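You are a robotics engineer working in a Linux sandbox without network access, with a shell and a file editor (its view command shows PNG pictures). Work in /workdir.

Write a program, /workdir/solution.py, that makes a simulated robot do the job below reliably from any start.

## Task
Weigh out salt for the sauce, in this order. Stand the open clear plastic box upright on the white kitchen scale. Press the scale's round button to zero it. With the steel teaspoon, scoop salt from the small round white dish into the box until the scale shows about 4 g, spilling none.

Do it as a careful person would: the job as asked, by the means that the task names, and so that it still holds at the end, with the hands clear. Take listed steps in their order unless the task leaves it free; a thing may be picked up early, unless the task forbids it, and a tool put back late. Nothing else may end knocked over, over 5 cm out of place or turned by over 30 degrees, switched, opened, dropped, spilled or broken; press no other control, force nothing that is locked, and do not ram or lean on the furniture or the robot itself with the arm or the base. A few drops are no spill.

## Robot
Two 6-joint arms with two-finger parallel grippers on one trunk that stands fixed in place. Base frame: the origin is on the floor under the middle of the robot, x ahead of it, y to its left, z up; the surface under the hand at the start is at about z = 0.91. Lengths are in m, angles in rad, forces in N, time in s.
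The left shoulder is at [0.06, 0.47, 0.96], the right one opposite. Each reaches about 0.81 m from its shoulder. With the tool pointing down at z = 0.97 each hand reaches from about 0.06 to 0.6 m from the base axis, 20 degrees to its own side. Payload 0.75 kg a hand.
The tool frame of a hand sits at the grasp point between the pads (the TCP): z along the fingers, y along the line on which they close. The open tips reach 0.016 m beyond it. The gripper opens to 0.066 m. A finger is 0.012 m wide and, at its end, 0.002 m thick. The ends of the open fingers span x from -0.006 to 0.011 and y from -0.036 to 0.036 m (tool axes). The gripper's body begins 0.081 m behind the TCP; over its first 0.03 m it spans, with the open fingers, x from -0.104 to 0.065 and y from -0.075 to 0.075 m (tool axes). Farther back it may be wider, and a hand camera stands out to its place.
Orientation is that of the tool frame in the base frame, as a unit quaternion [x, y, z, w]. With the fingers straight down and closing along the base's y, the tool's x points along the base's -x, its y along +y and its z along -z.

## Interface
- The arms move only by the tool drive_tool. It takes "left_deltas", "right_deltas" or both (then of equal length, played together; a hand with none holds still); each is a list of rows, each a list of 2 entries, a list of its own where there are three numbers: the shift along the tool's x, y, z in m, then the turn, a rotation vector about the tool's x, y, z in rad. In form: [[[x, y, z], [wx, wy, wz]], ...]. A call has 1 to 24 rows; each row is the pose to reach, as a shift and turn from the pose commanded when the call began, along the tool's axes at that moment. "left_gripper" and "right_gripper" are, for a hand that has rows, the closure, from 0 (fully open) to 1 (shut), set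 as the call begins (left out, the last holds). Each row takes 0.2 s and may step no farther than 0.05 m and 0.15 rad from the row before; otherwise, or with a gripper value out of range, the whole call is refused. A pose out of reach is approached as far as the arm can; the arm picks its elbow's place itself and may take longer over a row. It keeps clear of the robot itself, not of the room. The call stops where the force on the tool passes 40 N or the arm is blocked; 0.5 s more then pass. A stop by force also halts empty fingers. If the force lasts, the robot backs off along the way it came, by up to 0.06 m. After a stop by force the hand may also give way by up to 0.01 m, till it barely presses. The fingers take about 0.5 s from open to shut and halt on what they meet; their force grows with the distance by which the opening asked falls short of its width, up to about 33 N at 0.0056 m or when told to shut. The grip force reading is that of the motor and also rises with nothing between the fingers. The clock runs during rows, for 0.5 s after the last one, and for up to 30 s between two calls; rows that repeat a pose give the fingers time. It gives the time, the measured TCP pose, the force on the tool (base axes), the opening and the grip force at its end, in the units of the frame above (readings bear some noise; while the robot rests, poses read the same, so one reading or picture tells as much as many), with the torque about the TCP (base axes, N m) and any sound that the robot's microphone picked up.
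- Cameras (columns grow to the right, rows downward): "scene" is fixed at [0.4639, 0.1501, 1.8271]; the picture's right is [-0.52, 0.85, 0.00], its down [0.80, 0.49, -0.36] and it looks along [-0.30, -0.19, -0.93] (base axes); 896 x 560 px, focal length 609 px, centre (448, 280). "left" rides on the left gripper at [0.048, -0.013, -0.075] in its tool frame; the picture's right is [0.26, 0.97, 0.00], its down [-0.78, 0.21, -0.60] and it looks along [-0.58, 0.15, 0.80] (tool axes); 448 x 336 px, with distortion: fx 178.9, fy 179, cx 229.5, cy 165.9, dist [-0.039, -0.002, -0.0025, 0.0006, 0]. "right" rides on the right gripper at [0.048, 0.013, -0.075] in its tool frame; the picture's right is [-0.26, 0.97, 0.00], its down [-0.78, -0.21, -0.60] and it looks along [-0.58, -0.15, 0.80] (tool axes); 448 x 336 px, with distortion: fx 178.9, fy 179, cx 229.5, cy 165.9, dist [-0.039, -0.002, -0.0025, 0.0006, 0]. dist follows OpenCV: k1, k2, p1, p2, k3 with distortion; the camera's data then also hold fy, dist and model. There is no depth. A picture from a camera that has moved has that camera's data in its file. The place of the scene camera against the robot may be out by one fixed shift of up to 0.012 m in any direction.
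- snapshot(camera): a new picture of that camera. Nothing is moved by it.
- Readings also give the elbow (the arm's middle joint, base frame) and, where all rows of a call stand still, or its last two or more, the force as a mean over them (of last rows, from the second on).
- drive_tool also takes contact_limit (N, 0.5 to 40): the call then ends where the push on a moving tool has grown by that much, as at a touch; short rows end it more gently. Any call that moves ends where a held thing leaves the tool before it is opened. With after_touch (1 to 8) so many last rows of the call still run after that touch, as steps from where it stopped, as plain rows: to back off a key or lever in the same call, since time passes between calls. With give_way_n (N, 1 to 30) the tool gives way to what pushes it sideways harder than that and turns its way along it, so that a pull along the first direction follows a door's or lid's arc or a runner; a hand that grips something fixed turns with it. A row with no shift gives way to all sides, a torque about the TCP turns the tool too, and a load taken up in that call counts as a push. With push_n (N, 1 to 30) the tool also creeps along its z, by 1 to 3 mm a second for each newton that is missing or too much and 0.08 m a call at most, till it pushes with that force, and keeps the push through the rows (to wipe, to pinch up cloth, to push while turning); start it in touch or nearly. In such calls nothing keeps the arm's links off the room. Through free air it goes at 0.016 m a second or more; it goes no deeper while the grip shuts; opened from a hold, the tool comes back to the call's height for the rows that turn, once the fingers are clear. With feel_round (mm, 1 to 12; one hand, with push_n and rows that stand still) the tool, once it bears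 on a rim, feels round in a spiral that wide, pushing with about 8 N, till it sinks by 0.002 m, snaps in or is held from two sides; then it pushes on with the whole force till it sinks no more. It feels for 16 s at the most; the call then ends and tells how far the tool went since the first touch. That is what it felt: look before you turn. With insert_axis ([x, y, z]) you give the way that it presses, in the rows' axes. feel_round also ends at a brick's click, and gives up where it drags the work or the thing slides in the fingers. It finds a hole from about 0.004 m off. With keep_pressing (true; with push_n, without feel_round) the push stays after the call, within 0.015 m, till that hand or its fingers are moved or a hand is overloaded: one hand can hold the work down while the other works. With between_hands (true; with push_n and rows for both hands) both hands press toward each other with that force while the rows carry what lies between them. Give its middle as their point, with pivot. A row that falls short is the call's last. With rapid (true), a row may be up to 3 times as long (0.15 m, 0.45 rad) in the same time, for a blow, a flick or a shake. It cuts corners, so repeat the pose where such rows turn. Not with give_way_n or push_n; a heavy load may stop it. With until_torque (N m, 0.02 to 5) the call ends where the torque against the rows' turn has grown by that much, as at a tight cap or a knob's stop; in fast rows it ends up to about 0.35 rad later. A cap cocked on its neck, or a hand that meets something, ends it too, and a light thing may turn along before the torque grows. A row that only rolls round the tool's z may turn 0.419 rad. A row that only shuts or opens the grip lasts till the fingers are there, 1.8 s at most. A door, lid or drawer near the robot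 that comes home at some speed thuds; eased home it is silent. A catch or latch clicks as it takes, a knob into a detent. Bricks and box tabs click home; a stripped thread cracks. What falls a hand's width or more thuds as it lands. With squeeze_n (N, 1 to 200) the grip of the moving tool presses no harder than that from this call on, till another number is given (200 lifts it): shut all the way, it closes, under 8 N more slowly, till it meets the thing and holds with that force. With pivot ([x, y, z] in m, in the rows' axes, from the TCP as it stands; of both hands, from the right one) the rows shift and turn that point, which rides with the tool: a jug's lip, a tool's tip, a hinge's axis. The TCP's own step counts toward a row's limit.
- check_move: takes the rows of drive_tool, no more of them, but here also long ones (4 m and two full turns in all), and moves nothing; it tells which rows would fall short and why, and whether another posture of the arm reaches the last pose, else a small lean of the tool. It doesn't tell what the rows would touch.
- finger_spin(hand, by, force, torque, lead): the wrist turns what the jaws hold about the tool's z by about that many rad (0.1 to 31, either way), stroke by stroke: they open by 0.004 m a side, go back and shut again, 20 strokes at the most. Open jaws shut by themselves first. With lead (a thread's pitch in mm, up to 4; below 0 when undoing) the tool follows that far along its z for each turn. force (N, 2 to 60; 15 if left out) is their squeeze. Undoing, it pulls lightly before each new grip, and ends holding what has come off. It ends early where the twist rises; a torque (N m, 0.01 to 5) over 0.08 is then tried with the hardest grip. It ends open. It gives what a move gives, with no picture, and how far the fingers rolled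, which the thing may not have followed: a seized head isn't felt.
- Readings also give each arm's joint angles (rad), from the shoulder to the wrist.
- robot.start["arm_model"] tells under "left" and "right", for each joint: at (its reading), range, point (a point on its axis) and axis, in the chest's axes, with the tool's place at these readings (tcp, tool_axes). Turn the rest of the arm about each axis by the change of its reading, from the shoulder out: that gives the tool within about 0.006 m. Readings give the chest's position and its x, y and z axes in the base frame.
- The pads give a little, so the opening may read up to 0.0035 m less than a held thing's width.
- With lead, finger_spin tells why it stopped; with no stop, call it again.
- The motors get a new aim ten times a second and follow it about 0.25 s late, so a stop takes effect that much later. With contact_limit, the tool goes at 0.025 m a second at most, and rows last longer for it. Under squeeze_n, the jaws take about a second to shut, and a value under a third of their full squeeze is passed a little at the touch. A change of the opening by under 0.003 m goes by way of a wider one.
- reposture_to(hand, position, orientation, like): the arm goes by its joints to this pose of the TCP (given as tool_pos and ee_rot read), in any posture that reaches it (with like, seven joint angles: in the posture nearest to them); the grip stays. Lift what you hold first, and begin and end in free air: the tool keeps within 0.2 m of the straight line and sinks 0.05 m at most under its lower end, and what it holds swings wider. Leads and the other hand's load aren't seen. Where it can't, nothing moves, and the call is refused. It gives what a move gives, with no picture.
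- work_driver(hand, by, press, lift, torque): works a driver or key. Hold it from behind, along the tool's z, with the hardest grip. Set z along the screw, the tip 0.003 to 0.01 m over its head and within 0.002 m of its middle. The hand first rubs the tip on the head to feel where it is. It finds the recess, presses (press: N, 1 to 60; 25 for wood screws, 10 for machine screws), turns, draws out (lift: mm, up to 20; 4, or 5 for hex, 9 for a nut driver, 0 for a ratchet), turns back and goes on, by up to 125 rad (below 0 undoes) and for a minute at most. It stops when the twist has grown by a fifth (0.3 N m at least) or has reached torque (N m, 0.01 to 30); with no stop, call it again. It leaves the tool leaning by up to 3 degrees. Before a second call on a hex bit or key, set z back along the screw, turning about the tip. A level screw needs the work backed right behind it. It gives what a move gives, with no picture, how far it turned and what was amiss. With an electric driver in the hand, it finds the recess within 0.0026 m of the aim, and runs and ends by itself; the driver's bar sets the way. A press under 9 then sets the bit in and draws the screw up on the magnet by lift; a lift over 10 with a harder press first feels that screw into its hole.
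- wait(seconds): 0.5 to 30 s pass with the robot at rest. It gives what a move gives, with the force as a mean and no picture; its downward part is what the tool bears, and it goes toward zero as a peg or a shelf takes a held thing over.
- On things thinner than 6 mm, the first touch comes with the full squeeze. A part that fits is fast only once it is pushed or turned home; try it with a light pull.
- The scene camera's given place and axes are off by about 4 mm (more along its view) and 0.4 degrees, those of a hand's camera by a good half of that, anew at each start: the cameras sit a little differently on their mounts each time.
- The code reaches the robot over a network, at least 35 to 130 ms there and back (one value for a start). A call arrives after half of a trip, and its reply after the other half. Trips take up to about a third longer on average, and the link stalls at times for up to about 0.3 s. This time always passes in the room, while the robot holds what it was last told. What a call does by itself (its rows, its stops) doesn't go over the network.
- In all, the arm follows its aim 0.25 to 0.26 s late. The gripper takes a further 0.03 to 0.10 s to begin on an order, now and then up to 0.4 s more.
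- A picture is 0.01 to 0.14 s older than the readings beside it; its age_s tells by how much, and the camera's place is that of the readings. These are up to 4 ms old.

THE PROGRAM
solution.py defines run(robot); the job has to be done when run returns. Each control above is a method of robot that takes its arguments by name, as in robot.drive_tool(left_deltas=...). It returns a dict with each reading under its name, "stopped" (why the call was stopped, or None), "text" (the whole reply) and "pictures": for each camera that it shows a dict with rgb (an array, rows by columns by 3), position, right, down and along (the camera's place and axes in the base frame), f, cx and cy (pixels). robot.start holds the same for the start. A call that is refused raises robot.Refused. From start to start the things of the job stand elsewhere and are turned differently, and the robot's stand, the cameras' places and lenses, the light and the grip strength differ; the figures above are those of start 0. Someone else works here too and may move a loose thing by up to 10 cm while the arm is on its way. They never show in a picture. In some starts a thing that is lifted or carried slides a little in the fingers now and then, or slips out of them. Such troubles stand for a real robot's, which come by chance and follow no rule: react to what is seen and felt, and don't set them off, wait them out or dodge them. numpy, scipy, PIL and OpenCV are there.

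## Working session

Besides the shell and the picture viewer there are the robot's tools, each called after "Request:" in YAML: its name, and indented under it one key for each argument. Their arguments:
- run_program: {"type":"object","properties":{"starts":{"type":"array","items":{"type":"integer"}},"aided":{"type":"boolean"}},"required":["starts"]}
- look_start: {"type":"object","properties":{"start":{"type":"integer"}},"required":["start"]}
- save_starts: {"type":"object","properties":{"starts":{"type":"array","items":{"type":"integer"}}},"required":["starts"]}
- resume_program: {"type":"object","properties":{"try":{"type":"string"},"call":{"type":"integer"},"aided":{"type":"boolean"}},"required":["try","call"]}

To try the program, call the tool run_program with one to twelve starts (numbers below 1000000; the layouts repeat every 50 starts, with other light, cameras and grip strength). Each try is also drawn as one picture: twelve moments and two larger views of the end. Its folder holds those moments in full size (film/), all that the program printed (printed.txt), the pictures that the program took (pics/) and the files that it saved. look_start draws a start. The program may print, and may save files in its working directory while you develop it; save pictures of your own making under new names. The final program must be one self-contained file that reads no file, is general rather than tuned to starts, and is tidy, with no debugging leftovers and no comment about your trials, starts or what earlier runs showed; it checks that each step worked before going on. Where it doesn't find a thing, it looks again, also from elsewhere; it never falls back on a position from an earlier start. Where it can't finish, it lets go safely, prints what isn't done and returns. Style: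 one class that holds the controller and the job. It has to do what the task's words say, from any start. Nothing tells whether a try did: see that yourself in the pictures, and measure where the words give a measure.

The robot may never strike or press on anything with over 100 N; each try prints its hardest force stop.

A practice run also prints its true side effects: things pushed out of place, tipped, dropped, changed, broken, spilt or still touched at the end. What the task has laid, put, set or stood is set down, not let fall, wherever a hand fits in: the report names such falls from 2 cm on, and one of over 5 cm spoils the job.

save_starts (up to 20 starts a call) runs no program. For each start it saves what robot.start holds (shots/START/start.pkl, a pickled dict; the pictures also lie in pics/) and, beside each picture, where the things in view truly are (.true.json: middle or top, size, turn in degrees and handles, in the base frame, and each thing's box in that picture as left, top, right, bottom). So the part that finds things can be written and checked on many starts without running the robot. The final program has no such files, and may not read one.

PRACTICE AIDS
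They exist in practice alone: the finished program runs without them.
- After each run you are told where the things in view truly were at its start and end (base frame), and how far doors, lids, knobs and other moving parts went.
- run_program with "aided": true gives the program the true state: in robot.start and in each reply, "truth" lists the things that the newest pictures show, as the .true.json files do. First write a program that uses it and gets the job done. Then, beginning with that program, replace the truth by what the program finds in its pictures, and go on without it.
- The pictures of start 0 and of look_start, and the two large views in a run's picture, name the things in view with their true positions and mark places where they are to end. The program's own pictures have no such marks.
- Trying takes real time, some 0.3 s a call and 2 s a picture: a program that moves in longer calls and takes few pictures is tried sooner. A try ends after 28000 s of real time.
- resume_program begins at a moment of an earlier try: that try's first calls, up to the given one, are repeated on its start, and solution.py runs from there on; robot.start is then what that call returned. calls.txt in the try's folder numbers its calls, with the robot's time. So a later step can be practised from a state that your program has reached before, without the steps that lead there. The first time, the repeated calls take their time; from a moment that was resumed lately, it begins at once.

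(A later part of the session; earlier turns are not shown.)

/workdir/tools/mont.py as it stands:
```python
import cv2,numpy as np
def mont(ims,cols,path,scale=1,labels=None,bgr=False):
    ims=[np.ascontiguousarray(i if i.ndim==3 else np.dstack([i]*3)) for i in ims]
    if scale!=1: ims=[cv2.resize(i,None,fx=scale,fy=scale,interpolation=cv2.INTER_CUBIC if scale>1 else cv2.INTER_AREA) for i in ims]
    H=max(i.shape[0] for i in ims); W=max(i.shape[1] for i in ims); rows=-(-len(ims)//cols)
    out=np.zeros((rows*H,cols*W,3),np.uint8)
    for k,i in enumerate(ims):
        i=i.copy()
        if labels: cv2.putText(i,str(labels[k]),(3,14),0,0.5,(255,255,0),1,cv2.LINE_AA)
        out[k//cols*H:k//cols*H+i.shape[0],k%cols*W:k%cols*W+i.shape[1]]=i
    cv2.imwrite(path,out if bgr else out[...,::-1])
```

```bash
cd /workdir; mkdir -p src; cat > src/p0_head.py <<'E'
"""Weigh about 4 g of salt into the clear box on the kitchen scale.

The arms' readings are several degrees off, so every hand picture is matched
against the scene picture on the counter's speckled top, and the joint offsets
and camera mounts are fitted to these matches. All poses below are true poses
in the base frame, as 4 x 4 matrices.
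"""
from types import SimpleNamespace as Record

import cv2
import numpy as np
from numpy.linalg import inv, norm
from scipy.optimize import least_squares, minimize

HANDS = ("left", "right")
JOINTS = [0, 1, 3, 4, 5, 6]            # the readings that belong to real joints
EX, EY, EZ = np.eye(3)
COUNTER = 0.91

# How far each joint stays behind its aim when it rises (row 0) or falls (row 1).
FRICTION_LAG = np.radians([[-0.2, -0.6, -0.3, -0.1, -0.15, -0.3],
                           [0.0, 1.2, 0.45, 0.3, 0.35, 0.05]])
# Expected size of the errors: joint offsets, camera mount, arm's foot; scene camera.
ARM_SPREAD = np.r_[[0.03, 0.03, 0.03, 0.05, 0.05, 0.05], [0.002] * 3, [0.003] * 3,
                   [0.001] * 3, [0.001] * 3]
SCENE_SPREAD = np.r_[[0.008] * 3, [0.006] * 3]


E
cat > src/p1_geom.py <<'E'
# ---------------------------------------------------------------- geometry

def rot(vector):
    return cv2.Rodrigues(np.asarray(vector, float))[0]


def rotvec(matrix):
    return Rotation.from_matrix(matrix).as_rotvec()


def pose(rotation=np.eye(3), position=(0, 0, 0)):
    result = np.eye(4)
    result[:3, :3], result[:3, 3] = rotation, position
    return result


def small_pose(six):
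    return pose(rot(six[3:]), six[:3])


def moved(frame, shift):
    return pose(frame[:3, :3], frame[:3, 3] + shift)


def apply(frame, points):
    return np.asarray(points) @ frame[:3, :3].T + frame[:3, 3]


def unit(vector):
    return np.asarray(vector) / norm(vector, axis=-1, keepdims=True)


def wrap(angle):
    return (angle + np.pi) % (2 * np.pi) - np.pi


def nearest_rotation(matrix):
    u, _, v = np.linalg.svd(matrix)
    return u @ v


def angle_about(axis, first, second):
    """The turn about the axis that brings the first vector over the second."""
    across = first @ second - (axis @ first) * (axis @ second)
    return np.arctan2(axis @ np.cross(first, second), across)


def attitude(yaw, pitch=0.0, roll=0.0):
    """Axes whose x heads along yaw, dips by pitch and is rolled about itself."""
    return rot(EZ * yaw) @ rot(EY * pitch) @ rot(EX * roll)


def tool_down(yaw, lean=0.0, roll=0.0):
    """Tool axes: fingers down and leaning toward yaw, the way the hand camera looks."""
    return rot(EZ * yaw) @ rot(EX * roll) @ rot(-EY * lean) @ np.diag([-1.0, 1.0, -1.0])


def heading(frame):
    return np.arctan2(frame[1, 0], frame[0, 0])


def gap_between(first, second):
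    """Distance and angle between two poses."""
    return norm(first[:3, 3] - second[:3, 3]), norm(rotvec(first[:3, :3].T @ second[:3, :3]))


def blend(first, second, share):
    turn = rotvec(first[:3, :3].T @ second[:3, :3])
    return pose(first[:3, :3] @ rot(turn * share), first[:3, 3] + (second - first)[:3, 3] * share)


def forward(arm, joints):
    """The tool's pose by the maker's model."""
    frame = np.eye(4)
    for axis, point, angle in zip(arm.axis, arm.point, joints - arm.at):
        turn = rot(axis * angle)
        frame = frame @ pose(turn, point - turn @ point)
    return frame @ arm.home


def inverse(arm, frame):
    """The joints for a pose by the maker's model (elbow up), or None beyond reach."""
    shoulder, elbow, wrist = arm.point[[1, 2, 4]]
    upper, fore, axis = elbow - shoulder, wrist - elbow, arm.axis
    reach = apply(frame @ inv(arm.home), wrist) - shoulder
    bend = (reach @ reach - upper @ upper - fore @ fore) / (2 * norm(upper) * norm(fore))
    if abs(bend) > 1:
        return None
    a = angle_about(axis[0], upper + fore, reach)
    c = np.arccos(bend) - angle_about(axis[2], upper, fore)
    b = angle_about(axis[1], upper + rot(axis[2] * c) @ fore, rot(-axis[0] * a) @ reach)
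    rest = (rot(axis[0] * a) @ rot(axis[1] * b) @ rot(axis[2] * c)).T @ frame[:3, :3]
    fingers = arm.home[:3, 2]
    e = np.arccos(np.clip(unit(fore) @ rest[:, 2], -1, 1)) - angle_about(axis[4], fore, fingers)
    d = angle_about(axis[3], rot(axis[4] * e) @ fingers, rest[:, 2])
    f = angle_about(axis[5], arm.home[:3, 0], (rot(axis[3] * d) @ rot(axis[4] * e)).T @ rest[:, 0])
    return wrap(arm.at + [a, b, c, d, e, f])


def true_tool(arm, joints, errors=None):
    errors = arm.errors if errors is None else errors
    return small_pose(errors[12:]) @ forward(arm, joints + errors[:6])


def true_camera(arm, joints, errors=None):
    errors = arm.errors if errors is None else errors
    return true_tool(arm, joints, errors) @ small_pose(errors[6:12]) @ arm.mount


def joints_for(arm, frame, margin=0.05):
    """The readings at which the tool truly has this pose, or None if too near a limit."""
    joints = inverse(arm, inv(small_pose(arm.errors[12:])) @ frame)
    if joints is None:
        return None
    joints = joints - arm.errors[:6]
    return joints if joint_room(arm, joints) >= margin else None


def joint_room(arm, joints):
    """The angle to the nearest joint limit, the stretched elbow or the straight wrist."""
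    return min((joints - arm.range[:, 0]).min(), (arm.range[:, 1] - joints).min(),
               joints[2] - 0.15, joints[4] - 0.2)


E
cat > src/p2_cam.py <<'E'
# ----------------------------------------------------------------- cameras

def make_view(picture):
    axes = nearest_rotation(np.c_[picture["right"], picture["down"], picture["along"]])
    lens = np.array([[picture["f"], 0, picture["cx"] - 0.5],
                     [0, picture.get("fy", picture["f"]), picture["cy"] - 0.5], [0, 0, 1.0]])
    given = pose(axes, picture["position"])
    rgb = np.asarray(picture["rgb"], np.float32)
    return Record(rgb=rgb, given=given, frame=given, lens=lens, free=np.ones(rgb.shape[:2], np.float32),
                  dist=np.array(picture.get("dist", np.zeros(5)), float))


def project(view, points, frame=None):
    """Pixels of base-frame points; what is behind or far beside the lens falls outside."""
    frame = view.frame if frame is None else frame
    local = (np.asarray(points) - frame[:3, 3]) @ frame[:3, :3]
    depth = np.maximum(local[..., 2], 1e-4)
    x, y = local[..., 0] / depth, local[..., 1] / depth
    outside = (x * x + y * y > 4.5) | (depth < 0.005)
    r2 = np.minimum(x * x + y * y, 4.5)
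    k1, k2, p1, p2, k3 = view.dist
    radial = 1 + r2 * (k1 + r2 * (k2 + r2 * k3))
    bent = np.stack([x * radial + 2 * p1 * x * y + p2 * (r2 + 2 * x * x),
                     y * radial + 2 * p2 * x * y + p1 * (r2 + 2 * y * y)], -1)
    return np.where(outside[..., None], -1e3, bent * view.lens[[0, 1], [0, 1]] + view.lens[:2, 2])


def lens_rays(view, pixels):
    flat = cv2.undistortPointsIter(np.asarray(pixels, float).reshape(-1, 1, 2), view.lens, view.dist,
                                   None, None, (cv2.TERM_CRITERIA_COUNT, 20, 0)).reshape(-1, 2)
    return np.c_[flat, np.ones(len(flat))]


def on_plane(frame, rays, height):
    rays = rays @ frame[:3, :3].T
    return frame[:3, 3] + rays * ((height - frame[2, 3]) / rays[:, 2:])


def grid(frame, half_x, half_y, step):
    """Points that cover the frame's x-y plane, rows along its x."""
    x, y = (step * np.arange(-round(half / step), round(half / step) + 1) for half in (half_x, half_y))
    return apply(frame, np.stack(np.broadcast_arrays(x[:, None], y[None, :], 0.0), -1))


def sample(view, points, image=None):
    """The picture's values at base-frame points, and whether each is in free sight."""
    pixels = project(view, points).astype(np.float32)
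    flat = pixels.reshape(-1, pixels.shape[-2], 2)
    image = view.rgb if image is None else image
    values = cv2.remap(image, flat, None, cv2.INTER_LINEAR, borderMode=cv2.BORDER_REPLICATE)
    seen = cv2.remap(view.free, flat, None, cv2.INTER_LINEAR) > 0.99
    return values.reshape(pixels.shape[:-1] + image.shape[2:]), seen.reshape(pixels.shape[:-1])


def smooth(image, sigma, seen=None):
    if seen is None:
        return cv2.GaussianBlur(image, (0, 0), sigma)
    weight = seen.astype(np.float32)
    return smooth(image * weight, sigma) / (smooth(weight, sigma) + 1e-4)


def speckle(rgb, seen):
    """The fine texture, freed of light and shade, and its strength."""
    grey = np.log(rgb.mean(2) + 8)
    fine = smooth(grey, 1.0, seen) - smooth(grey, 4.0, seen)
    strength = np.sqrt(smooth(fine * fine, 7.0, seen))
    return (fine / (strength + 0.03) * seen).astype(np.float32), strength * seen


def match_counter(view, scene, search):
    """Pixels of a hand picture and the counter's points that the scene picture has for them."""
    step, half = 0.00125, 12
    height = view.frame[2, 3] - COUNTER
    span = min(2.0 * height + 0.03, 0.36)
    border = span + search * step
    points = grid(pose(position=[*view.frame[:2, 3], COUNTER]), border, border, step)
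    rgb, seen = sample(view, points)
    seen &= norm(points[..., :2] - view.frame[:2, 3], axis=-1) < span
    near, strength = speckle(rgb, seen)
    far, _ = speckle(*sample(scene, points))
    whole = cv2.erode(seen.astype(np.uint8), np.ones((2 * half + 1,) * 2)) > 0
    reach = half + search
    pairs = []
    for i in range(reach, len(points) - reach, half):
        for j in range(reach, len(points) - reach, half):
            if not whole[i, j] or strength[i, j] < 0.03:
                continue
            score = cv2.matchTemplate(far[i - reach:i + reach + 1, j - reach:j + reach + 1],
                                      near[i - half:i + half + 1, j - half:j + half + 1],
                                      cv2.TM_CCOEFF_NORMED)
            a, b = np.unravel_index(score.argmax(), score.shape)
            if score[a, b] > 0.5 and 0 < a < 2 * search and 0 < b < 2 * search:
                shift = [a - search + summit(score[a - 1:a + 2, b]),
                         b - search + summit(score[a, b - 1:b + 2]), 0]
                pairs.append([points[i, j], points[i, j] + step * np.array(shift)])
    if len(pairs) < 15:
        return None
    pairs = np.array(pairs)
    _, agree = cv2.findHomography(pairs[:, 0, :2] / step, pairs[:, 1, :2] / step, cv2.RANSAC,
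                                  2.0 if search > 10 else 0.9, maxIters=4000)
    pairs = pairs[agree.ravel() > 0]
    return (project(view, pairs[:, 0]), pairs[:, 1]) if len(pairs) >= 15 else None


def summit(three):
    """Where a parabola through three samples peaks, from the middle one."""
    return 0.5 * (three[0] - three[2]) / (three[0] - 2 * three[1] + three[2] - 1e-9)


def fit_camera(view, pixels, points, spread):
    """The camera's pose that fits the matches, held near its present one."""
    def misfit(six):
        errors = project(view, points, view.frame @ small_pose(six * spread)) - pixels
        return np.r_[errors.ravel() / 0.5, six]
    return view.frame @ small_pose(least_squares(misfit, np.zeros(6), loss="soft_l1").x * spread)


E
cat > src/p5_ctl.py <<'E'
class SaltWeigher:
    """The controller of both arms and the job."""

    def __init__(self, robot):
        self.robot = robot
        self.reply = robot.start
        self.scene = None
        self.scene_errors = np.zeros(6)
        self.calibrated = False
        self.arms = {hand: self.make_arm(hand) for hand in HANDS}

    # ---------------------------------------------------------------- arms

    def make_arm(self, hand):
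        model = self.reply["arm_model"][hand]
        chest = np.array(self.reply["chest position"])
        read = self.read_pose(hand)
        return Record(
            at=np.array(model["at"])[JOINTS], range=np.array(model["range"])[JOINTS],
            point=np.array(model["point"])[JOINTS] + chest, axis=unit(np.array(model["axis"])[JOINTS]),
            home=pose(nearest_rotation(np.transpose(model["tool_axes"])), model["tcp"] + chest),
            mount=inv(read) @ make_view(self.reply["pictures"][hand]).given,
            command=read, lag=FRICTION_LAG.copy(), errors=np.zeros(len(ARM_SPREAD)), matches=[])

    def read_pose(self, hand):
        turn = Rotation.from_quat(self.reply[hand + "_ee_rot"]).as_matrix()
        return pose(turn, self.reply[hand + "_tool_pos"])

    def joints(self, hand):
        joints = inverse(self.arms[hand], self.read_pose(hand))
        return np.array(self.reply[hand + "_joint angles"])[JOINTS] if joints is None else joints

    def tool(self, hand):
        return true_tool(self.arms[hand], self.joints(hand))

    def opening(self, hand):
        return self.reply[hand + "_finger_gap"]

    def send(self, hand, commands, opening=None, **options):
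        """Play commanded poses, filling in rows where a step would be too long."""
        arm, rows, last = self.arms[hand], [], self.arms[hand].command
        for command in commands:
            distance, angle = gap_between(last, command)
            parts = int(max(distance / 0.048, angle / 0.145)) + 1
            rows += [blend(last, command, (k + 1) / parts) for k in range(parts)]
            last = command
        if opening is not None:
            options[hand + "_gripper"] = float(np.clip(1 - opening / FULL_OPENING, 0, 1))
        for first in range(0, len(rows), 24):
            part = rows[first:first + 24]
            steps = [inv(arm.command) @ row for row in part]
            options[hand + "_deltas"] = [[s[:3, 3].tolist(), rotvec(s[:3, :3]).tolist()] for s in steps]
            self.reply = self.robot.drive_tool(**options)
            if self.reply["stopped"]:
                arm.command = self.read_pose(hand)
                raise Setback(f"the {hand} arm was stopped: {self.reply['stopped']}")
            arm.command = part[-1]

    def follow_joints(self, hand, path, free=True, **options):
        """Go through joint readings, leading each joint by the lag that friction gives it."""
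        arm = self.arms[hand]
        reached, way, commands = self.joints(hand), np.zeros(6), []
        for joints in path:
            moving = np.abs(joints - reached) > 0.002
            way = np.where(moving, np.sign(joints - reached), way)
            reached = np.where(moving, joints, reached)
            lag = np.where(way > 0, arm.lag[0], np.where(way < 0, arm.lag[1], arm.lag.mean(0)))
            commands.append(forward(arm, joints - lag))
        self.send(hand, commands + [commands[-1], forward(arm, path[-1] - arm.lag.mean(0))], **options)
        if free:
            miss = np.clip(self.joints(hand) - path[-1], -0.01, 0.01)
            arm.lag += 0.5 * miss * [way > 0, way < 0]
            arm.lag[1] = np.maximum(arm.lag[1], arm.lag[0])

    def follow(self, hand, frames, **options):
        path = [joints_for(self.arms[hand], frame, margin=-0.05) for frame in frames]
        if any(joints is None for joints in path):
            raise Setback(f"a pose is out of the {hand} arm's reach")
        self.follow_joints(hand, path, **options)

    def glide(self, hand, *goals, speed=0.1, spin=0.4, **options):
        """Move the tool along straight lines, easing in and out of each."""
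        frames, start = [], self.tool(hand)
        for goal in goals:
            frames += [blend(start, goal, share) for share in eased(*gap_between(start, goal), speed, spin)]
            start = goal
        self.follow(hand, frames, **options)

    def settle(self, hand, goal, tolerance=0.0012, tries=3):
        for _ in range(tries):
            distance, angle = gap_between(self.tool(hand), goal)
            if distance < tolerance and angle < 0.012:
                return
            self.follow(hand, [goal])

    def travel(self, hand, goal, height=TRAVEL_HEIGHT, **options):
        """Go up, across in joint space so that the wrist unwinds, and down to the goal."""
        arm, start = self.arms[hand], self.tool(hand)
        ends = [self.raised(hand, frame, height) for frame in (start, goal)]
        first, last = (joints_for(arm, frame, margin=-0.05) for frame in ends)
        if first is None or last is None or joints_for(arm, goal, margin=-0.05) is None:
            raise Setback(f"a pose is out of the {hand} arm's reach")
        path = [self.joints(hand)]
        for joints in (first, last, joints_for(arm, goal, margin=-0.05)):
            count = int(np.abs((joints - path[-1]) * [1.5, 1.5, 1.5, 1, 1, 1]).max() / 0.1) + 1
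            path += list(np.linspace(path[-1], joints, count + 1)[1:])
        self.follow_joints(hand, path[1:], **options)

    def raised(self, hand, frame, height):
        """The pose lifted to the height, drawn toward the shoulder as far as reach demands."""
        arm = self.arms[hand]
        inward = unit((arm.point[1] - frame[:3, 3]) * [1, 1, 0])
        for back in np.arange(0, 0.16, 0.01):
            lifted = moved(frame, EZ * max(0.0, height - frame[2, 3]) + inward * back)
            if joints_for(arm, lifted, margin=0.0) is not None:
                return lifted
        return frame

    def grip(self, hand, opening, rows=4, **options):
        self.send(hand, [self.arms[hand].command] * rows, opening=opening, **options)

    # ------------------------------------------------------------- looking

    def look(self, camera):
        """A new picture with the camera's true pose."""
        view = make_view(self.robot.snapshot(camera=camera)["pictures"][camera])
        view.camera = camera
        if camera == "scene":
            view.frame = view.given @ small_pose(self.scene_errors)
            return view
        arm = self.arms[camera]
        view.joints = inverse(arm, view.given @ inv(arm.mount))
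        view.frame = true_camera(arm, view.joints)
        view.free = finger_mask(view, true_tool(arm, view.joints), self.opening(camera))
        view.located = self.locate(view)
        return view

    def locate(self, view):
        """Refine a hand picture's pose on the counter's texture and keep the matches."""
        arm = self.arms[view.camera]
        if self.calibrated:
            stages = [(4, np.repeat([0.001, 0.003], 3))]
        else:
            stages = [(search, np.repeat([0.02, 0.1], 3)) for search in (40, 8, 3)]
        for search, spread in stages:
            found = match_counter(view, self.scene, search)
            if found is None:
                view.frame = true_camera(arm, view.joints)
                return False
            view.frame = fit_camera(view, *found, spread)
        chosen = np.linspace(0, len(found[0]) - 1, min(50, len(found[0]))).astype(int)
        rays = lens_rays(self.scene, project(self.scene, found[1][chosen]))
        lens = Record(lens=view.lens, dist=view.dist)
        arm.matches.append(Record(lens=lens, joints=view.joints, pixels=found[0][chosen], rays=rays))
        if self.calibrated:
            del arm.matches[KEPT_FIRST:-KEPT_LAST]
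            self.calibrate([view.camera])
        return True

    def calibrate(self, hands):
        """Fit the arms' errors to the kept matches, and at first the scene camera's too."""
        arms = [self.arms[hand] for hand in hands]
        spread = np.concatenate([ARM_SPREAD] * len(arms) + [SCENE_SPREAD] * (not self.calibrated))
        guess = np.concatenate([arm.errors for arm in arms] + [self.scene_errors] * (not self.calibrated))

        def unpack(scaled):
            *errors, rest = np.split(scaled * spread, len(ARM_SPREAD) * np.arange(1, len(arms) + 1))
            return errors, rest if len(rest) else self.scene_errors

        def misfit(scaled):
            errors, scene_errors = unpack(scaled)
            scene = self.scene.given @ small_pose(scene_errors)
            parts = [scaled]
            for arm, error in zip(arms, errors):
                for match in arm.matches:
                    pixels = project(match.lens, on_plane(scene, match.rays, COUNTER),
                                     true_camera(arm, match.joints, error))
                    parts.append((pixels - match.pixels).ravel() / 1.2)
            return np.concatenate(parts)

        fitted = least_squares(misfit, guess / spread, loss="soft_l1", f_scale=1.5,
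                               max_nfev=3 if self.calibrated else 30).x
        errors, self.scene_errors = unpack(fitted)
        for arm, error in zip(arms, errors):
            arm.errors = error
        self.scene.frame = self.scene.given @ small_pose(self.scene_errors)

    def park(self, hand):
        shoulder = self.arms[hand].point[1]
        place = [shoulder[0] + 0.2, shoulder[1] * 1.08, 1.17]
        self.travel(hand, pose(tool_down(0.0), place))

    def survey(self):
        """Look the counter over with all cameras and calibrate the arms on the way."""
        for hand in HANDS:
            self.park(hand)
        self.scene = self.look("scene")
        views = []
        for hand in HANDS:
            arm = self.arms[hand]
            side = np.sign(arm.point[1, 1])
            for x, y, z, yaw, lean, roll in SURVEY_POSES:
                self.travel(hand, pose(tool_down(side * yaw, lean, side * roll), [x, side * y, z]))
                views.append(self.look(hand))
            self.park(hand)
        if any(len(arm.matches) < 3 for arm in self.arms.values()):
            raise Setback("the hand cameras don't recognise the counter")
        self.calibrate(HANDS)
        self.calibrated = True
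        for view in views:
            view.frame = true_camera(self.arms[view.camera], view.joints)
        return views

E
cat > src/p3_misc.py <<'E'
def eased(distance, angle, speed, spin):
    """Shares of a move, one for each row, slow at both ends."""
    count = int(max(distance / speed, angle / spin) / ROW_TIME) + 1
    shares = np.arange(1, count + 1) / count
    return shares - 0.5 * np.sin(2 * np.pi * shares) / (2 * np.pi)


def finger_mask(view, tool, opening):
    """1 where the hand's own fingers leave the picture free."""
    mask = np.ones(view.rgb.shape[:2], np.float32)
    return mask


class Setback(Exception):
    pass


E
cat > src/p0b_const.py <<'E'
E
python3 - <<'E'
import re
s=open('/workdir/src/p0_head.py').read()
s=s.replace("from scipy.optimize import least_squares, minimize\n","from scipy.optimize import least_squares, minimize\nfrom scipy.spatial.transform import Rotation\n")
s=s.rstrip('\n')+'''
KEPT_FIRST, KEPT_LAST = 6, 10          # pictures whose matches stay in the fit

ROW_TIME = 0.2
FULL_OPENING = 0.066
TRAVEL_HEIGHT = 1.09
# The left hand's poses for the survey (x, y, z, yaw, lean, roll); the right one mirrors them.
SURVEY_POSES = [(0.33, 0.24, 1.10, 0.0, -0.25, 0.0), (0.36, 0.10, 1.09, -0.9, 0.1, 0.2),
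                (0.44, 0.14, 1.09, -2.0, 0.0, 0.3), (0.47, 0.26, 1.09, -0.3, 0.2, -0.2),
                (0.45, 0.24, 1.08, 1.2, -0.1, -0.3), (0.36, 0.22, 1.08, -2.9, -0.2, 0.0)]


'''
open('/workdir/src/p0_head.py','w').write(s)
E
rm src/p0b_const.py
cat > tools/build.sh <<'E'
#!/bin/bash
cd /workdir; cat src/p*.py > tools/job.py
E
chmod +x tools/build.sh; tools/build.sh
cat > tools/dev.py <<'E'
"""development helpers: logging proxy, checkpoints"""
import pickle, numpy as np, copy, os
import job as J
from job import *
class Proxy:
    def __init__(s,robot,n0=0):
        s._r=robot; s.start=robot.start; s.Refused=robot.Refused; s.n=n0; s.log=[]; s.truth={}; s._t(robot.start)
    def _t(s,r):
        for t in r.get('truth') or []: s.truth[t['name']]=t
    def __getattr__(s,name):
        f=getattr(s._r,name)
        def g(**k):
            s.n+=1; r=f(**k); s._t(r)
            s.log.append((s.n,name,{a:b for a,b in k.items() if 'deltas' not in a},{a:b for a,b in r.items() if a not in('pictures','text')}))
            return r
        return g
def pack(v):
    v=copy.copy(v); v.rgb=v.rgb.astype(np.uint8); v.free=(v.free>0.5)
    for k in list(vars(v)):
        if k not in('rgb','free') and isinstance(getattr(v,k),np.ndarray) and getattr(v,k).size>5000: delattr(v,k)
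    return v
def unpack(v):
    v=copy.copy(v); v.rgb=v.rgb.astype(np.float32); v.free=v.free.astype(np.float32); return v
class Dev(J.SaltWeigher):
    def __init__(s,robot,ck=None):
        if ck is None:
            super().__init__(Proxy(robot))
        else:
            n,truth,d=pickle.load(open(ck,'rb')); s.__dict__.update(d); s.robot=Proxy(robot,n); s.robot.truth={**truth,**s.robot.truth}
        s.views=[]; s.tag=''
    def look(s,camera):
        v=super().look(camera); p=pack(v); p.tag=s.tag; p.n=s.robot.n; p.truth=copy.deepcopy(s.robot.truth)
        p.tools={h:s.tool(h) for h in HANDS}; p.gaps={h:s.opening(h) for h in HANDS}; p.live=v; s.views.append(p); return v
    def ck(s,name):
        pickle.dump((s.robot.n,s.robot.truth,{k:v for k,v in s.__dict__.items() if k not in('robot','views')}),open(f'ck_{name}.pkl','wb')); print('ck',name,s.robot.n)
    def save(s):
        for p in s.views:
            if hasattr(p,'live'): p.frame=p.live.frame; del p.live
        pickle.dump(dict(views=s.views,log=s.robot.log,arms=s.arms,scene_errors=s.scene_errors),open('log.pkl','wb'))
    def T(s,name):
        t=s.robot.truth[name]; return pose(attitude(np.radians(t.get('yaw',0))),[*t['centre'][:2],COUNTER])
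def load(run):
    d=pickle.load(open(f'/workdir/runs/{run}/log.pkl','rb')); d['views']=[unpack(v) for v in d['views']]; return d
E
python3 - <<'E'
import sys,pickle; sys.path.insert(0,'/workdir/tools')
from dev import *
class R: start=pickle.load(open('/workdir/shots/0/start.pkl','rb'))
j=SaltWeigher(R)
np.set_printoptions(precision=2,suppress=True)
for h,side in(('left',1),('right',-1)):
    for x,y,z,yaw,lean,roll in SURVEY_POSES:
        print(h,inverse(j.arms[h],pose(tool_down(side*yaw,lean,side*roll),[x,side*y,z])))
E
```

```text
left [0.62 0.13 1.3  0.16 1.92 0.66]
left [ 0.98  0.37  0.97 -0.21  1.71  0.03]
left [ 0.75  0.32  1.06 -0.09  1.47 -1.25]
left [0.4  0.2  1.24 0.18 1.48 0.12]
left [0.51 0.11 1.4  0.06 1.32 1.68]
left [ 0.78  0.03  1.48 -0.17  1.53 -2.12]
right [0.62 0.13 1.3  0.15 1.92 0.66]
right [ 0.98  0.38  0.97 -0.21  1.71  0.03]
right [ 0.75  0.32  1.06 -0.09  1.47 -1.25]
right [0.4  0.2  1.24 0.18 1.48 0.12]
right [0.51 0.11 1.4  0.06 1.32 1.69]
right [ 0.78  0.03  1.48 -0.17  1.53 -2.12]
```

```bash
cd /workdir; cat > solution.py <<'E'
import sys,time; sys.path.insert(0,'/workdir/tools')
from dev import *
np.set_printoptions(precision=1,suppress=True,linewidth=170)
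def run(robot):
    j=Dev(robot)
    try:
        t=time.time(); j.tag='survey'; j.survey(); print('survey',time.time()-t,j.reply['t']); j.ck('survey')
        print(j.scene_errors*1000)
        for h in HANDS: print(h,np.degrees(j.arms[h].errors[:6]),j.arms[h].errors[6:]*1000,np.degrees(j.arms[h].lag).ravel())
        sp=j.T('teaspoon')[:3,3]; di=j.T('salt dish')[:3,3]; bx=j.T('food box')[:3,3]
        def go(h,p,yaw,lean,tag,roll=0):
            T=pose(tool_down(yaw,lean,roll),p)
            if joints_for(j.arms[h],T) is None: print('skip',tag); return
            j.travel(h,T); e=(j.tool(h)-T)[:3,3]*1000; j.settle(h,T); j.tag=tag; v=j.look(h)
            d=inv(true_camera(j.arms[h],v.joints))@v.frame
            print(tag,e,(j.tool(h)-T)[:3,3]*1000,v.located,d[:3,3]*1000)
        go('left',sp+[-0.02,0,0.035],0,0.85,'spoonside')
        go('left',sp+[-0.0,0,0.045],0,0.5,'spoonside')
        go('left',sp+[0,0,0.04],np.pi,0.0,'spoonside')
        go('left',di+[-0.06,0.03,0.04],-0.5,0.85,'dishside')
        go('left',di+[-0.01,0,0.08],-0.5,0.1,'dishtop')
        go('left',di+[0,0,0.08],-2.2,-0.1,'dishtop',0.3)
        go('left',di+[0,0,0.08],1.0,-0.1,'dishtop',-0.3)
        j.park('left')
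        go('right',bx+[-0.05,-0.08,0.05],1.05,0.85,'boxside')
        go('right',bx+[-0.11,0.06,0.05],-0.5,0.8,'boxside')
        go('right',bx+[0,0,0.12],0,-0.2,'boxtop')
        go('right',bx+[0,0,0.12],1.5,-0.2,'boxtop')
        go('left',[0.36,0.10,1.02],0,0.0,'lefthand')
        go('right',[0.36,-0.06,1.0],1.4,0.95,'hand')
        go('left',[0.36,0.10,1.02],-1.57,0.0,'lefthand'); j.tag='hand'; j.look('right')
        j.grip('left',0.008); j.look('right'); j.look('left')
    finally: j.save()
E
```

```text
(no output)
```

Request:
run_program:
  starts: [9]
  aided: true

```text
start 9: the program ran to its end; ended at 259 s after 108 calls; force stops 0; side effects: none; picture: runs/006_start9/film.png
truly, at the start (base frame, m): food box middle [0.404, -0.255, 0.94], turned -29.0 degrees; kitchen scale pan top [0.418, -0.03, 0.928], turned -90.0 degrees; kitchen scale tare button middle [0.314, -0.085, 0.929], slid to -0.0 (shut 0.0, open 0.002); teaspoon middle [0.291, 0.196, 0.917], turned 93.0 degrees; salt dish middle [0.49, 0.124, 0.933], turned 165.0 degrees; kitchen scale middle [0.4, -0.03, 0.919], turned -90.0 degrees; top sink unit drawer middle [0.475, -0.08, 0.788], slid to 0.0 (shut 0.0, open 0.475); dish brush middle [0.648, -0.13, 0.93], turned -85.0 degrees
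truly, at the end (base frame, m): food box middle [0.404, -0.255, 0.94], turned -29.0 degrees; kitchen scale pan top [0.418, -0.03, 0.928], turned -90.0 degrees; teaspoon middle [0.291, 0.196, 0.917], turned 93.0 degrees; salt dish middle [0.49, 0.124, 0.933], turned 165.0 degrees; kitchen scale middle [0.4, -0.03, 0.919], turned -90.0 degrees; dish brush middle [0.648, -0.13, 0.93], turned -85.0 degrees; lid middle [0.7, 0.15, 0.919], turned -90.0 degrees; washing-up liquid middle [0.758, -0.11, 1.022], turned -90.0 degrees; sponge middle [0.748, 0.03, 0.926]
truly, parts that move: kitchen scale tare button slides from 0 (shut) to 2 (open) mm: -0 at the start, -0 to -0 on the way, -0 at the end; top sink unit drawer slides from 0 (shut) to 475 (open) mm: 0 at the start, 0 to 0 on the way, 0 at the end; tap spout turns from 0 (shut) to 60 (open) degrees: 0 at the start, 0 to 0 on the way, 0 at the end; tap lever turns from 0 (shut) to 40 (open) degrees: 0 at the start, 0 to 0 on the way, 0 at the end
survey 85.50177669525146 100.3
ck survey 33
[-2.3 -0.6 -0.9  6.2 10.2 15.3]
left [ 0.3  0.1 -0.1  0.5 -0.3  6.4] [-2.1  1.2 -1.3  0.   0.2 -0.2 -0.3  0.4  0.3  0.  -0.6  0.2] [-0.4 -0.8  0.2  0.7 -0.4 -0.6 -0.4  0.8  0.5  0.7 -0.1 -0.3]
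right [ 0.5  0.2  0.4 -3.2  1.3  3.2] [-3.  -0.9  0.6  2.5 -1.2  0.2  0.3 -0.4 -0.1 -2.  -1.7  0.1] [-0.3 -0.3 -0.3  0.6 -0.2 -0.5 -0.3  1.1  0.1  0.6  0.5 -0.2]
spoonside [ 0.  -4.5  8.6] [0.9 0.3 0.9] False [ 0. -0.  0.]
spoonside [ 2.8 -1.3  2.8] [0.4 0.4 0.3] True [ 0.  -0.9 -0.1]
spoonside [-2.4  1.9 -3.7] [ 0.6 -0.6  1.1] True [0.2 0.2 0.2]
dishside [ 0.6 -2.6 -2.9] [ 0.8 -0.6 -0.5] True [-0.2  0.2  0.1]
dishtop [ 1.1 -0.2 -7.5] [ 1.  -0.1  0.5] True [-0.4  0.1  0.1]
dishtop [-2.   0.2  1.5] [-0.2 -0.7 -0.8] True [-0.3  0.4  0.3]
dishtop [ 1.7  1.2 -1.5] [-1.2  0.8 -1.1] True [-0.1  0.3 -0.1]
boxside [-0.9 -0.6  3.1] [-0.5 -0.2  0.2] True [ 0.2 -0.6 -0.6]
boxside [-1.6  1.6  2.2] [ 0.2 -0.7 -0.1] True [-0.1 -1.3 -0.2]
boxtop [ 2.1  0.1 -5. ] [ 1.6  0.9 -0.2] True [ 0.6  0.2 -0.3]
boxtop [0.9 0.6 2.1] [-0.1  0.5  1.2] True [0.9 0.8 0.2]
lefthand [-0.1 -0.9  0.7] [-0.1 -0.9  0.7] True [-0.4 -0.3  0.2]
hand [-0.8  2.8  2.5] [-0.7  0.2 -0.5] False [ 0.  0. -0.]
lefthand [-1.1 -1.3 -0.3] [-0.3  0.6  0. ] True [-0.5  0.7  0.3]
```

```bash
cd /workdir; python3 - <<'E'
import sys,pickle; sys.path.insert(0,'/workdir/tools')
from dev import *
from mont import *
d=load('006_start9'); V=d['views']
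g=lambda v:(255*(v.rgb/255)**0.7).astype(np.uint8)
sel=[i for i,v in enumerate(V) if v.tag in('spoonside','dishside','dishtop','boxside','boxtop','hand')]
sel=[13,14,16,17,20,21,22,25,27]
mont([g(V[i]) for i in sel],3,'tmp/a.png',1.45,labels=[f'{i} {V[i].tag}' for i in sel])
E
```

```text
(no output)
```

View /workdir/tmp/a.png

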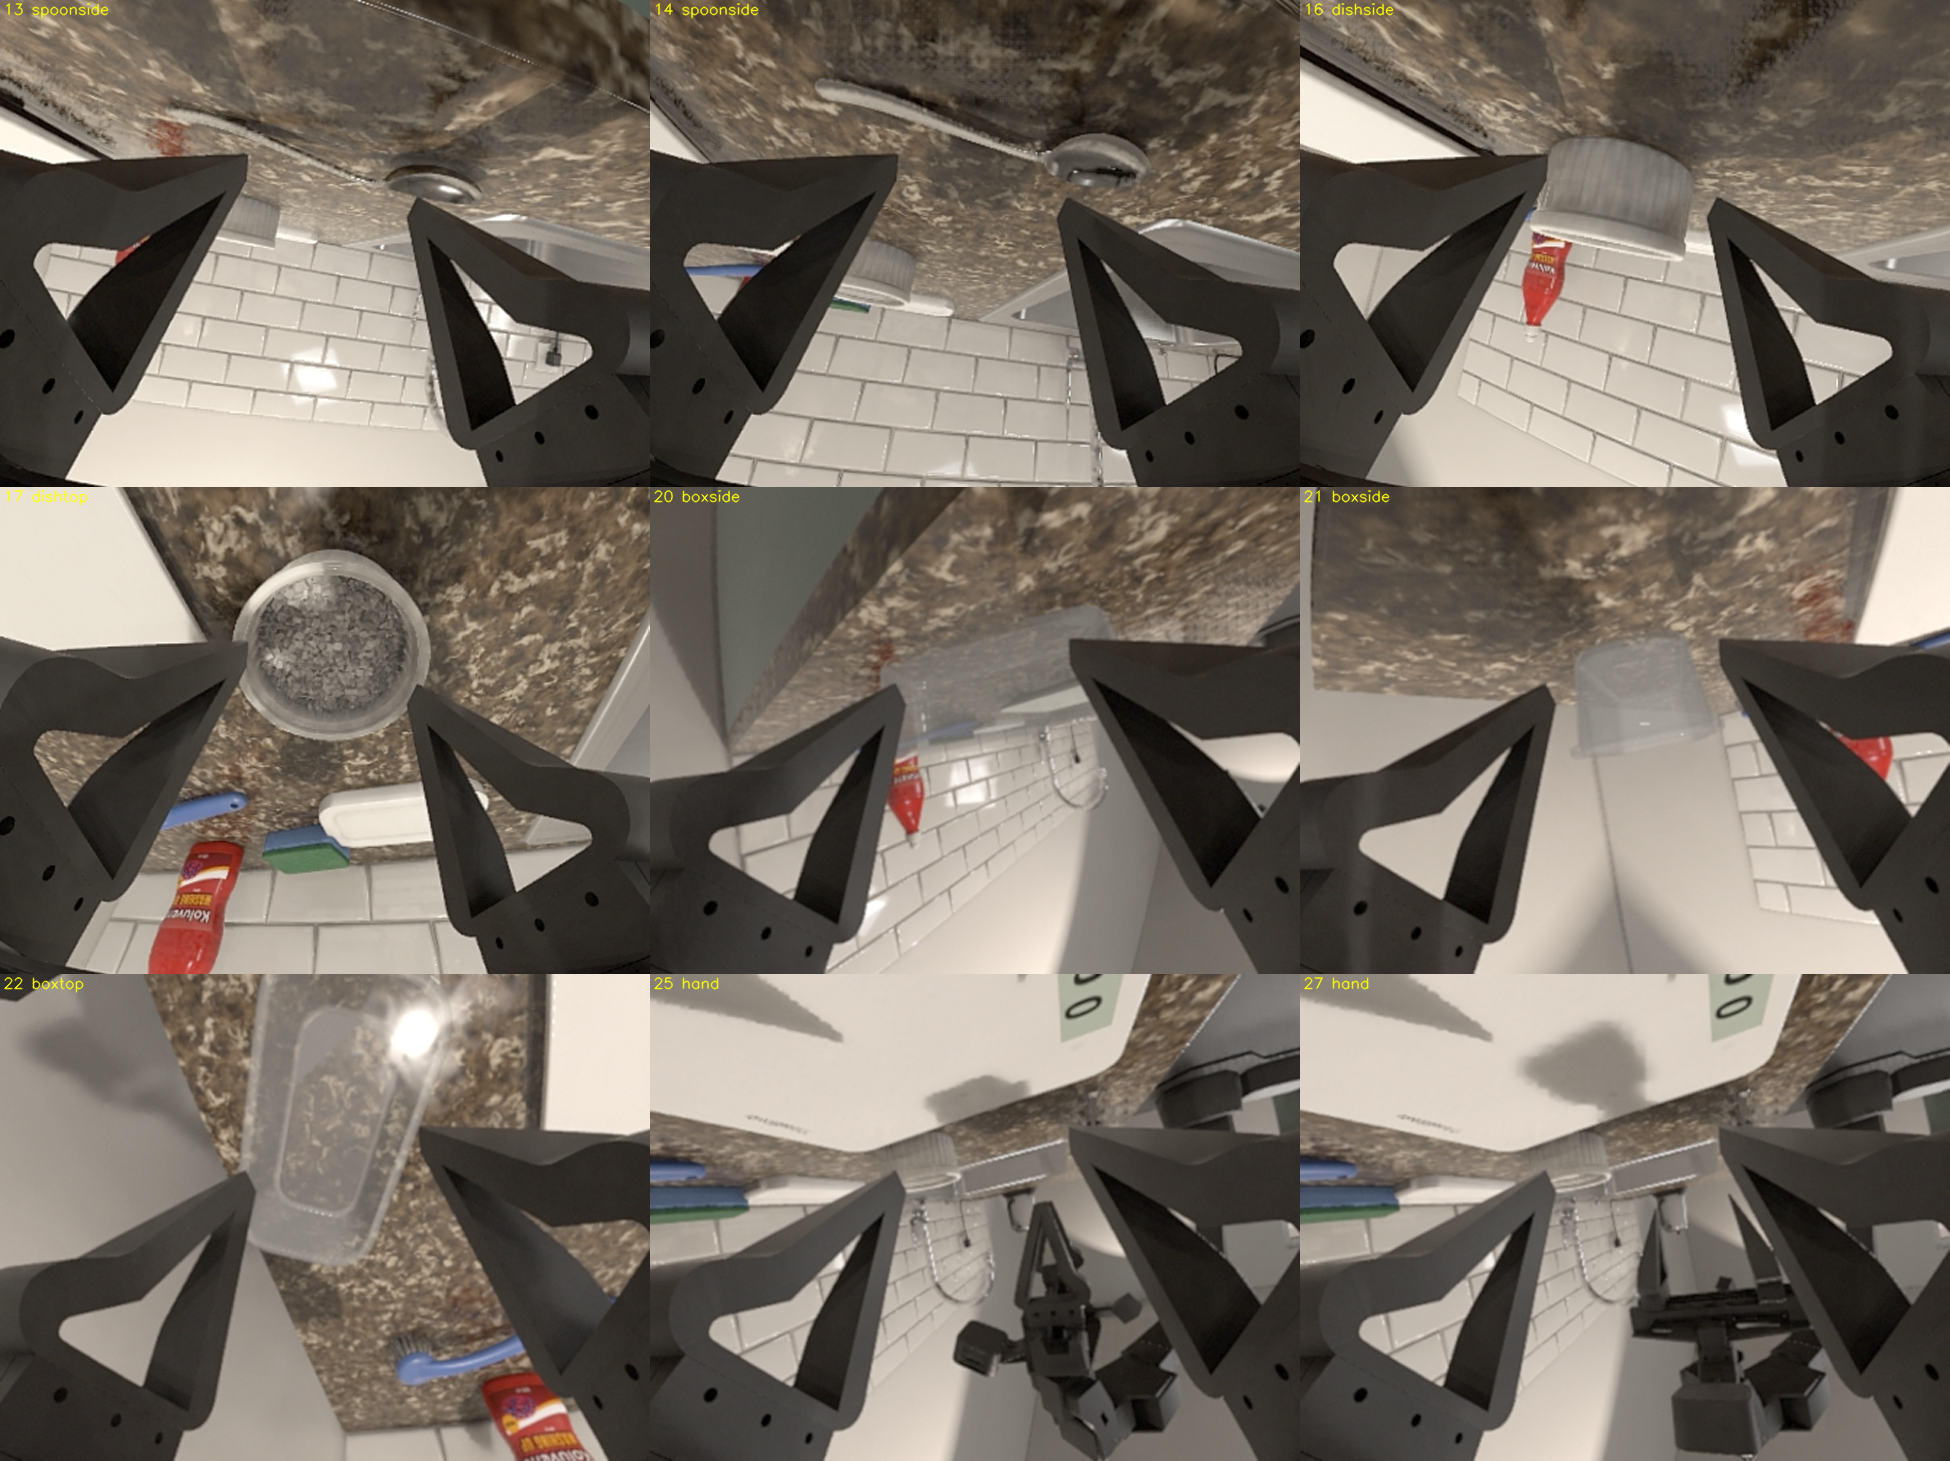

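```bash
cd /workdir; cat >> tools/dev.py <<'E'
def section(v,origin,ex,ey,xr,yr,step=0.00025,tick=0.01,gamma=0.7):
    "metric picture of a plane; ex to the right, ey up"
    x=np.arange(xr[0],xr[1],step); y=np.arange(yr[1],yr[0],-step)
    P=np.asarray(origin)+x[None,:,None]*np.asarray(ex)+y[:,None,None]*np.asarray(ey)
    im=cv2.remap(v.rgb,project(v,P).astype(np.float32),None,cv2.INTER_CUBIC)
    im=(255*(im.clip(0,255)/255)**gamma).astype(np.uint8)
    if tick:
        for a in np.arange(np.ceil(xr[0]/tick),xr[1]/tick):
            for b in np.arange(np.ceil(yr[0]/tick),yr[1]/tick):
                cv2.circle(im,(int(round((a*tick-xr[0])/step)),int(round((yr[1]-b*tick)/step))),2 if a==0 or b==0 else 1,(255,0,0) if a==0 or b==0 else (0,255,0),-1)
    return im
def tp(v,name):
    t=v.truth[name]; return pose(attitude(np.radians(t.get('yaw',0))),[*t['centre'][:2],COUNTER])
E
python3 - <<'E'
import sys,pickle; sys.path.insert(0,'/workdir/tools')
from dev import *
from mont import *
d=load('006_start9'); V=d['views']
S=tp(V[0],'teaspoon'); B=tp(V[0],'food box'); D=tp(V[0],'salt dish')
a=[section(V[i],S[:3,3],S[:3,0],EZ,(-.08,.08),(-.012,.03),0.0002) for i in (13,14)]
a+=[section(V[i],S[:3,3]+EZ*.008,S[:3,0],S[:3,1],(-.08,.08),(-.021,.021),0.0002) for i in (15,1)]
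mont(a,2,'tmp/a.png')
b=[section(V[20],B[:3,3],B[:3,0],EZ,(-.1,.1),(-.02,.08),0.0004),section(V[21],B[:3,3]-B[:3,0]*0.06,B[:3,1],EZ,(-.1,.1),(-.02,.08),0.0004)]
w=unit(np.cross(D[:3,3]-V[16].frame[:3,3],EZ)); b+=[section(V[16],D[:3,3],w,EZ,(-.1,.1),(-.02,.08),0.0004)]
b+=[section(V[i],B[:3,3]+EZ*z,B[:3,0],B[:3,1],(-.1,.1),(-.06,.06),0.0004) for i,z in((22,.061),(23,.061),(22,0.002))]
b+=[section(V[i],D[:3,3]+EZ*z,EX,EY,(-.1,.1),(-.06,.06),0.0004) for i,z in((17,.046),(18,.046),(19,.046))]
mont(b,3,'tmp/b.png')
for z in np.arange(0.008,0.04,0.002):
    P=grid(moved(D,EZ*z),.02,.02,.0005); im=[speckle(*sample(V[i],P))[0] for i in (17,18,19)]
    print('%.3f'%z,[round(float(cv2.matchTemplate(im[a],im[b][6:-6,6:-6],cv2.TM_CCOEFF_NORMED)[4:9,4:9].max()),2) for a,b in((0,1),(0,2),(1,2))])
E
```

```text
0.008 [0.07, 0.07, 0.07]
0.010 [0.09, 0.01, -0.0]
0.012 [0.08, 0.02, 0.02]
0.014 [0.08, 0.04, 0.04]
0.016 [0.06, 0.05, 0.04]
0.018 [0.0, 0.05, 0.05]
0.020 [-0.04, 0.13, 0.06]
0.022 [0.24, 0.45, 0.03]
0.024 [0.62, 0.67, 0.23]
0.026 [0.67, 0.67, 0.64]
0.028 [0.65, 0.66, 0.65]
0.030 [0.67, 0.66, 0.64]
0.032 [0.46, 0.59, 0.25]
0.034 [0.04, 0.31, 0.07]
0.036 [0.0, -0.01, 0.09]
0.038 [0.01, 0.02, 0.11]
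```

View /workdir/tmp/a.png

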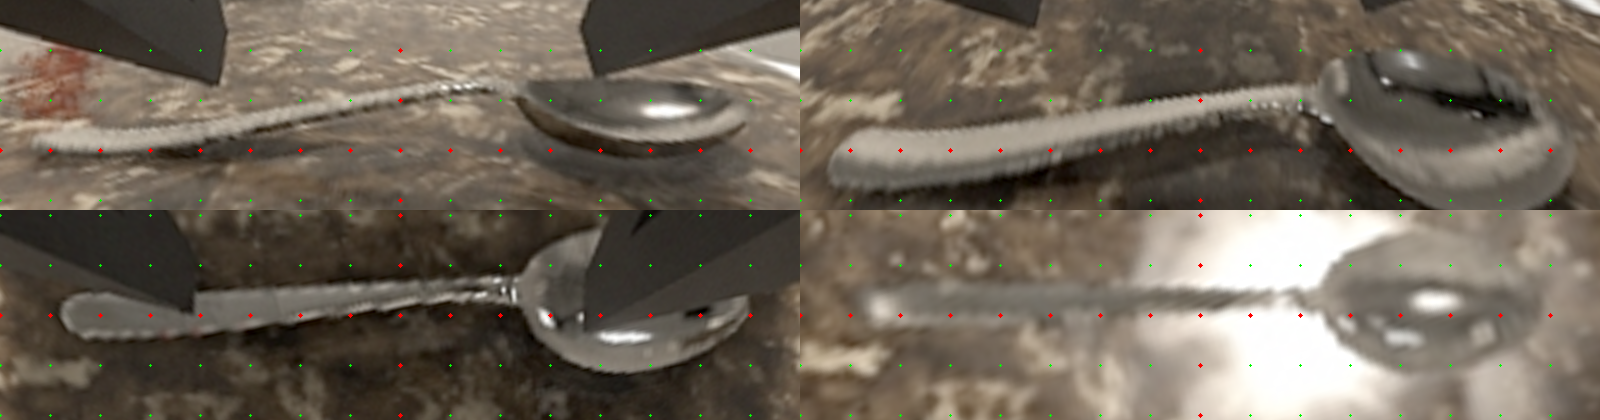

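View /workdir/tmp/b.png

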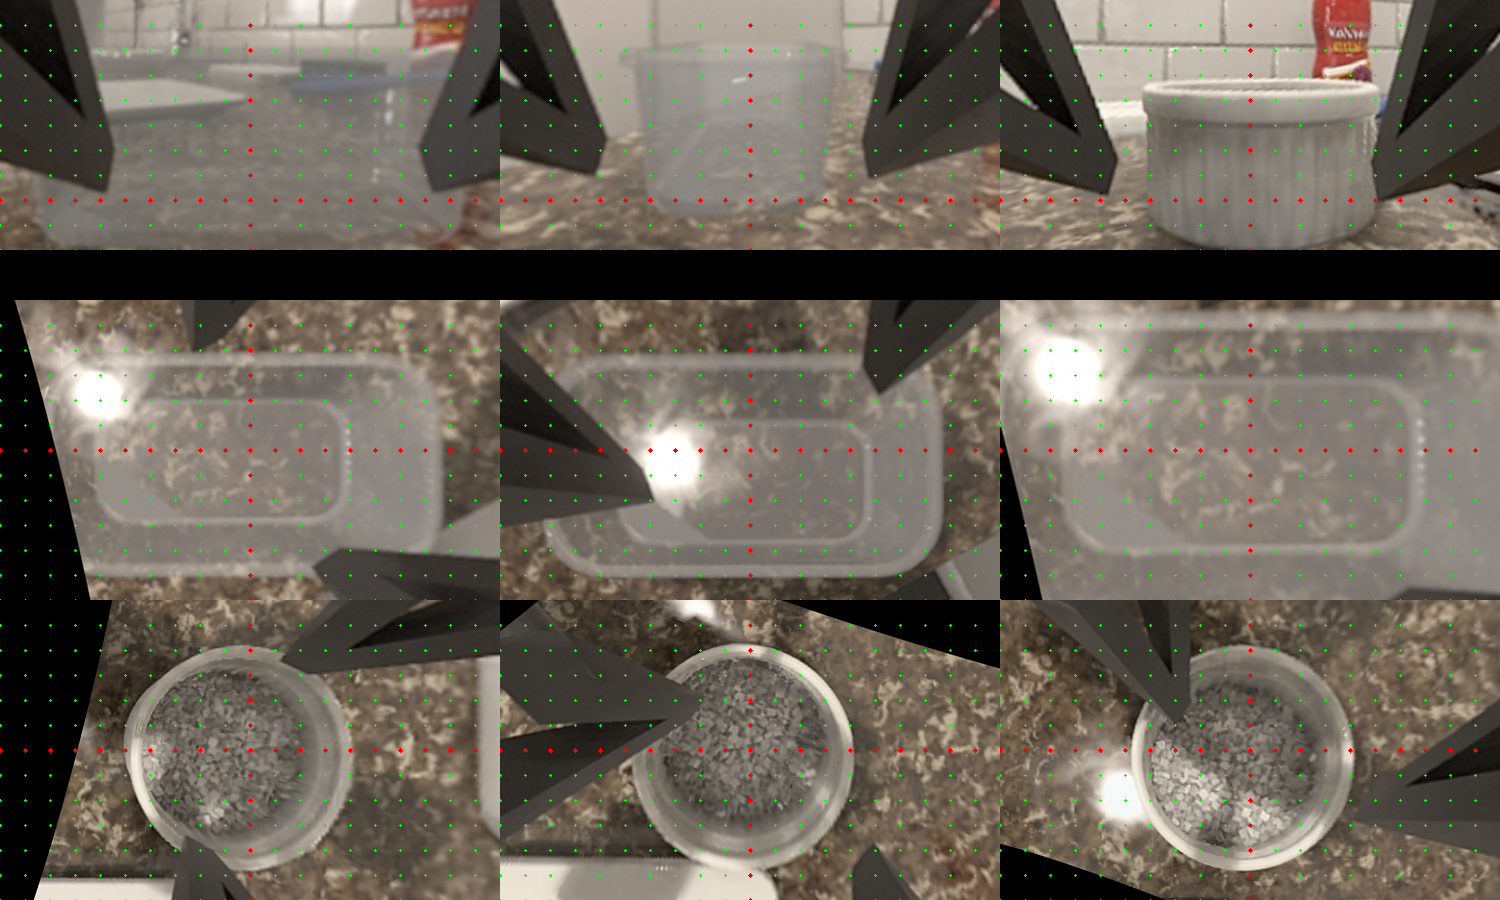

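```bash
cd /workdir; python3 - <<'E'
import sys,pickle; sys.path.insert(0,'/workdir/tools')
from dev import *
from mont import *
d=load('006_start9'); V=d['views']
a=[]
for i,ax in ((25,0),(27,1),(28,1)):
    T=V[i].tools['left']; a.append(section(V[i],T[:3,3],T[:3,ax],-T[:3,2],(-.12,.12),(-.03,.17),0.0004))
def tips(v,h):
    T=v.tools[h]; g=v.gaps[h]/2; im=cv2.resize((255*(v.rgb/255)**0.6).astype(np.uint8),None,fx=4,fy=4,interpolation=cv2.INTER_CUBIC)
    F=true_camera(d['arms'][h],v.joints)
    for s in(-1,1):
        for x in(-.006,.006):
            for z in (0.016,0.0):
                u=project(v,apply(T,[x,s*g,z]),F)*4+1.5; cv2.circle(im,tuple(u.round().astype(int)),2,(255,0,0) if z else (0,255,0),-1)
    return im[330:830,600:1200] if h=='left' else im[330:830,600:1200]
a+=[tips(V[26],'left'),tips(V[29],'left'),tips(V[22],'right')]
mont(a,3,'tmp/a.png'); print([v.gaps for v in V[27:]])
E
```

```text
[{'left': 0.0659, 'right': 0.0659}, {'left': 0.0074, 'right': 0.0659}, {'left': 0.0074, 'right': 0.0659}]
```

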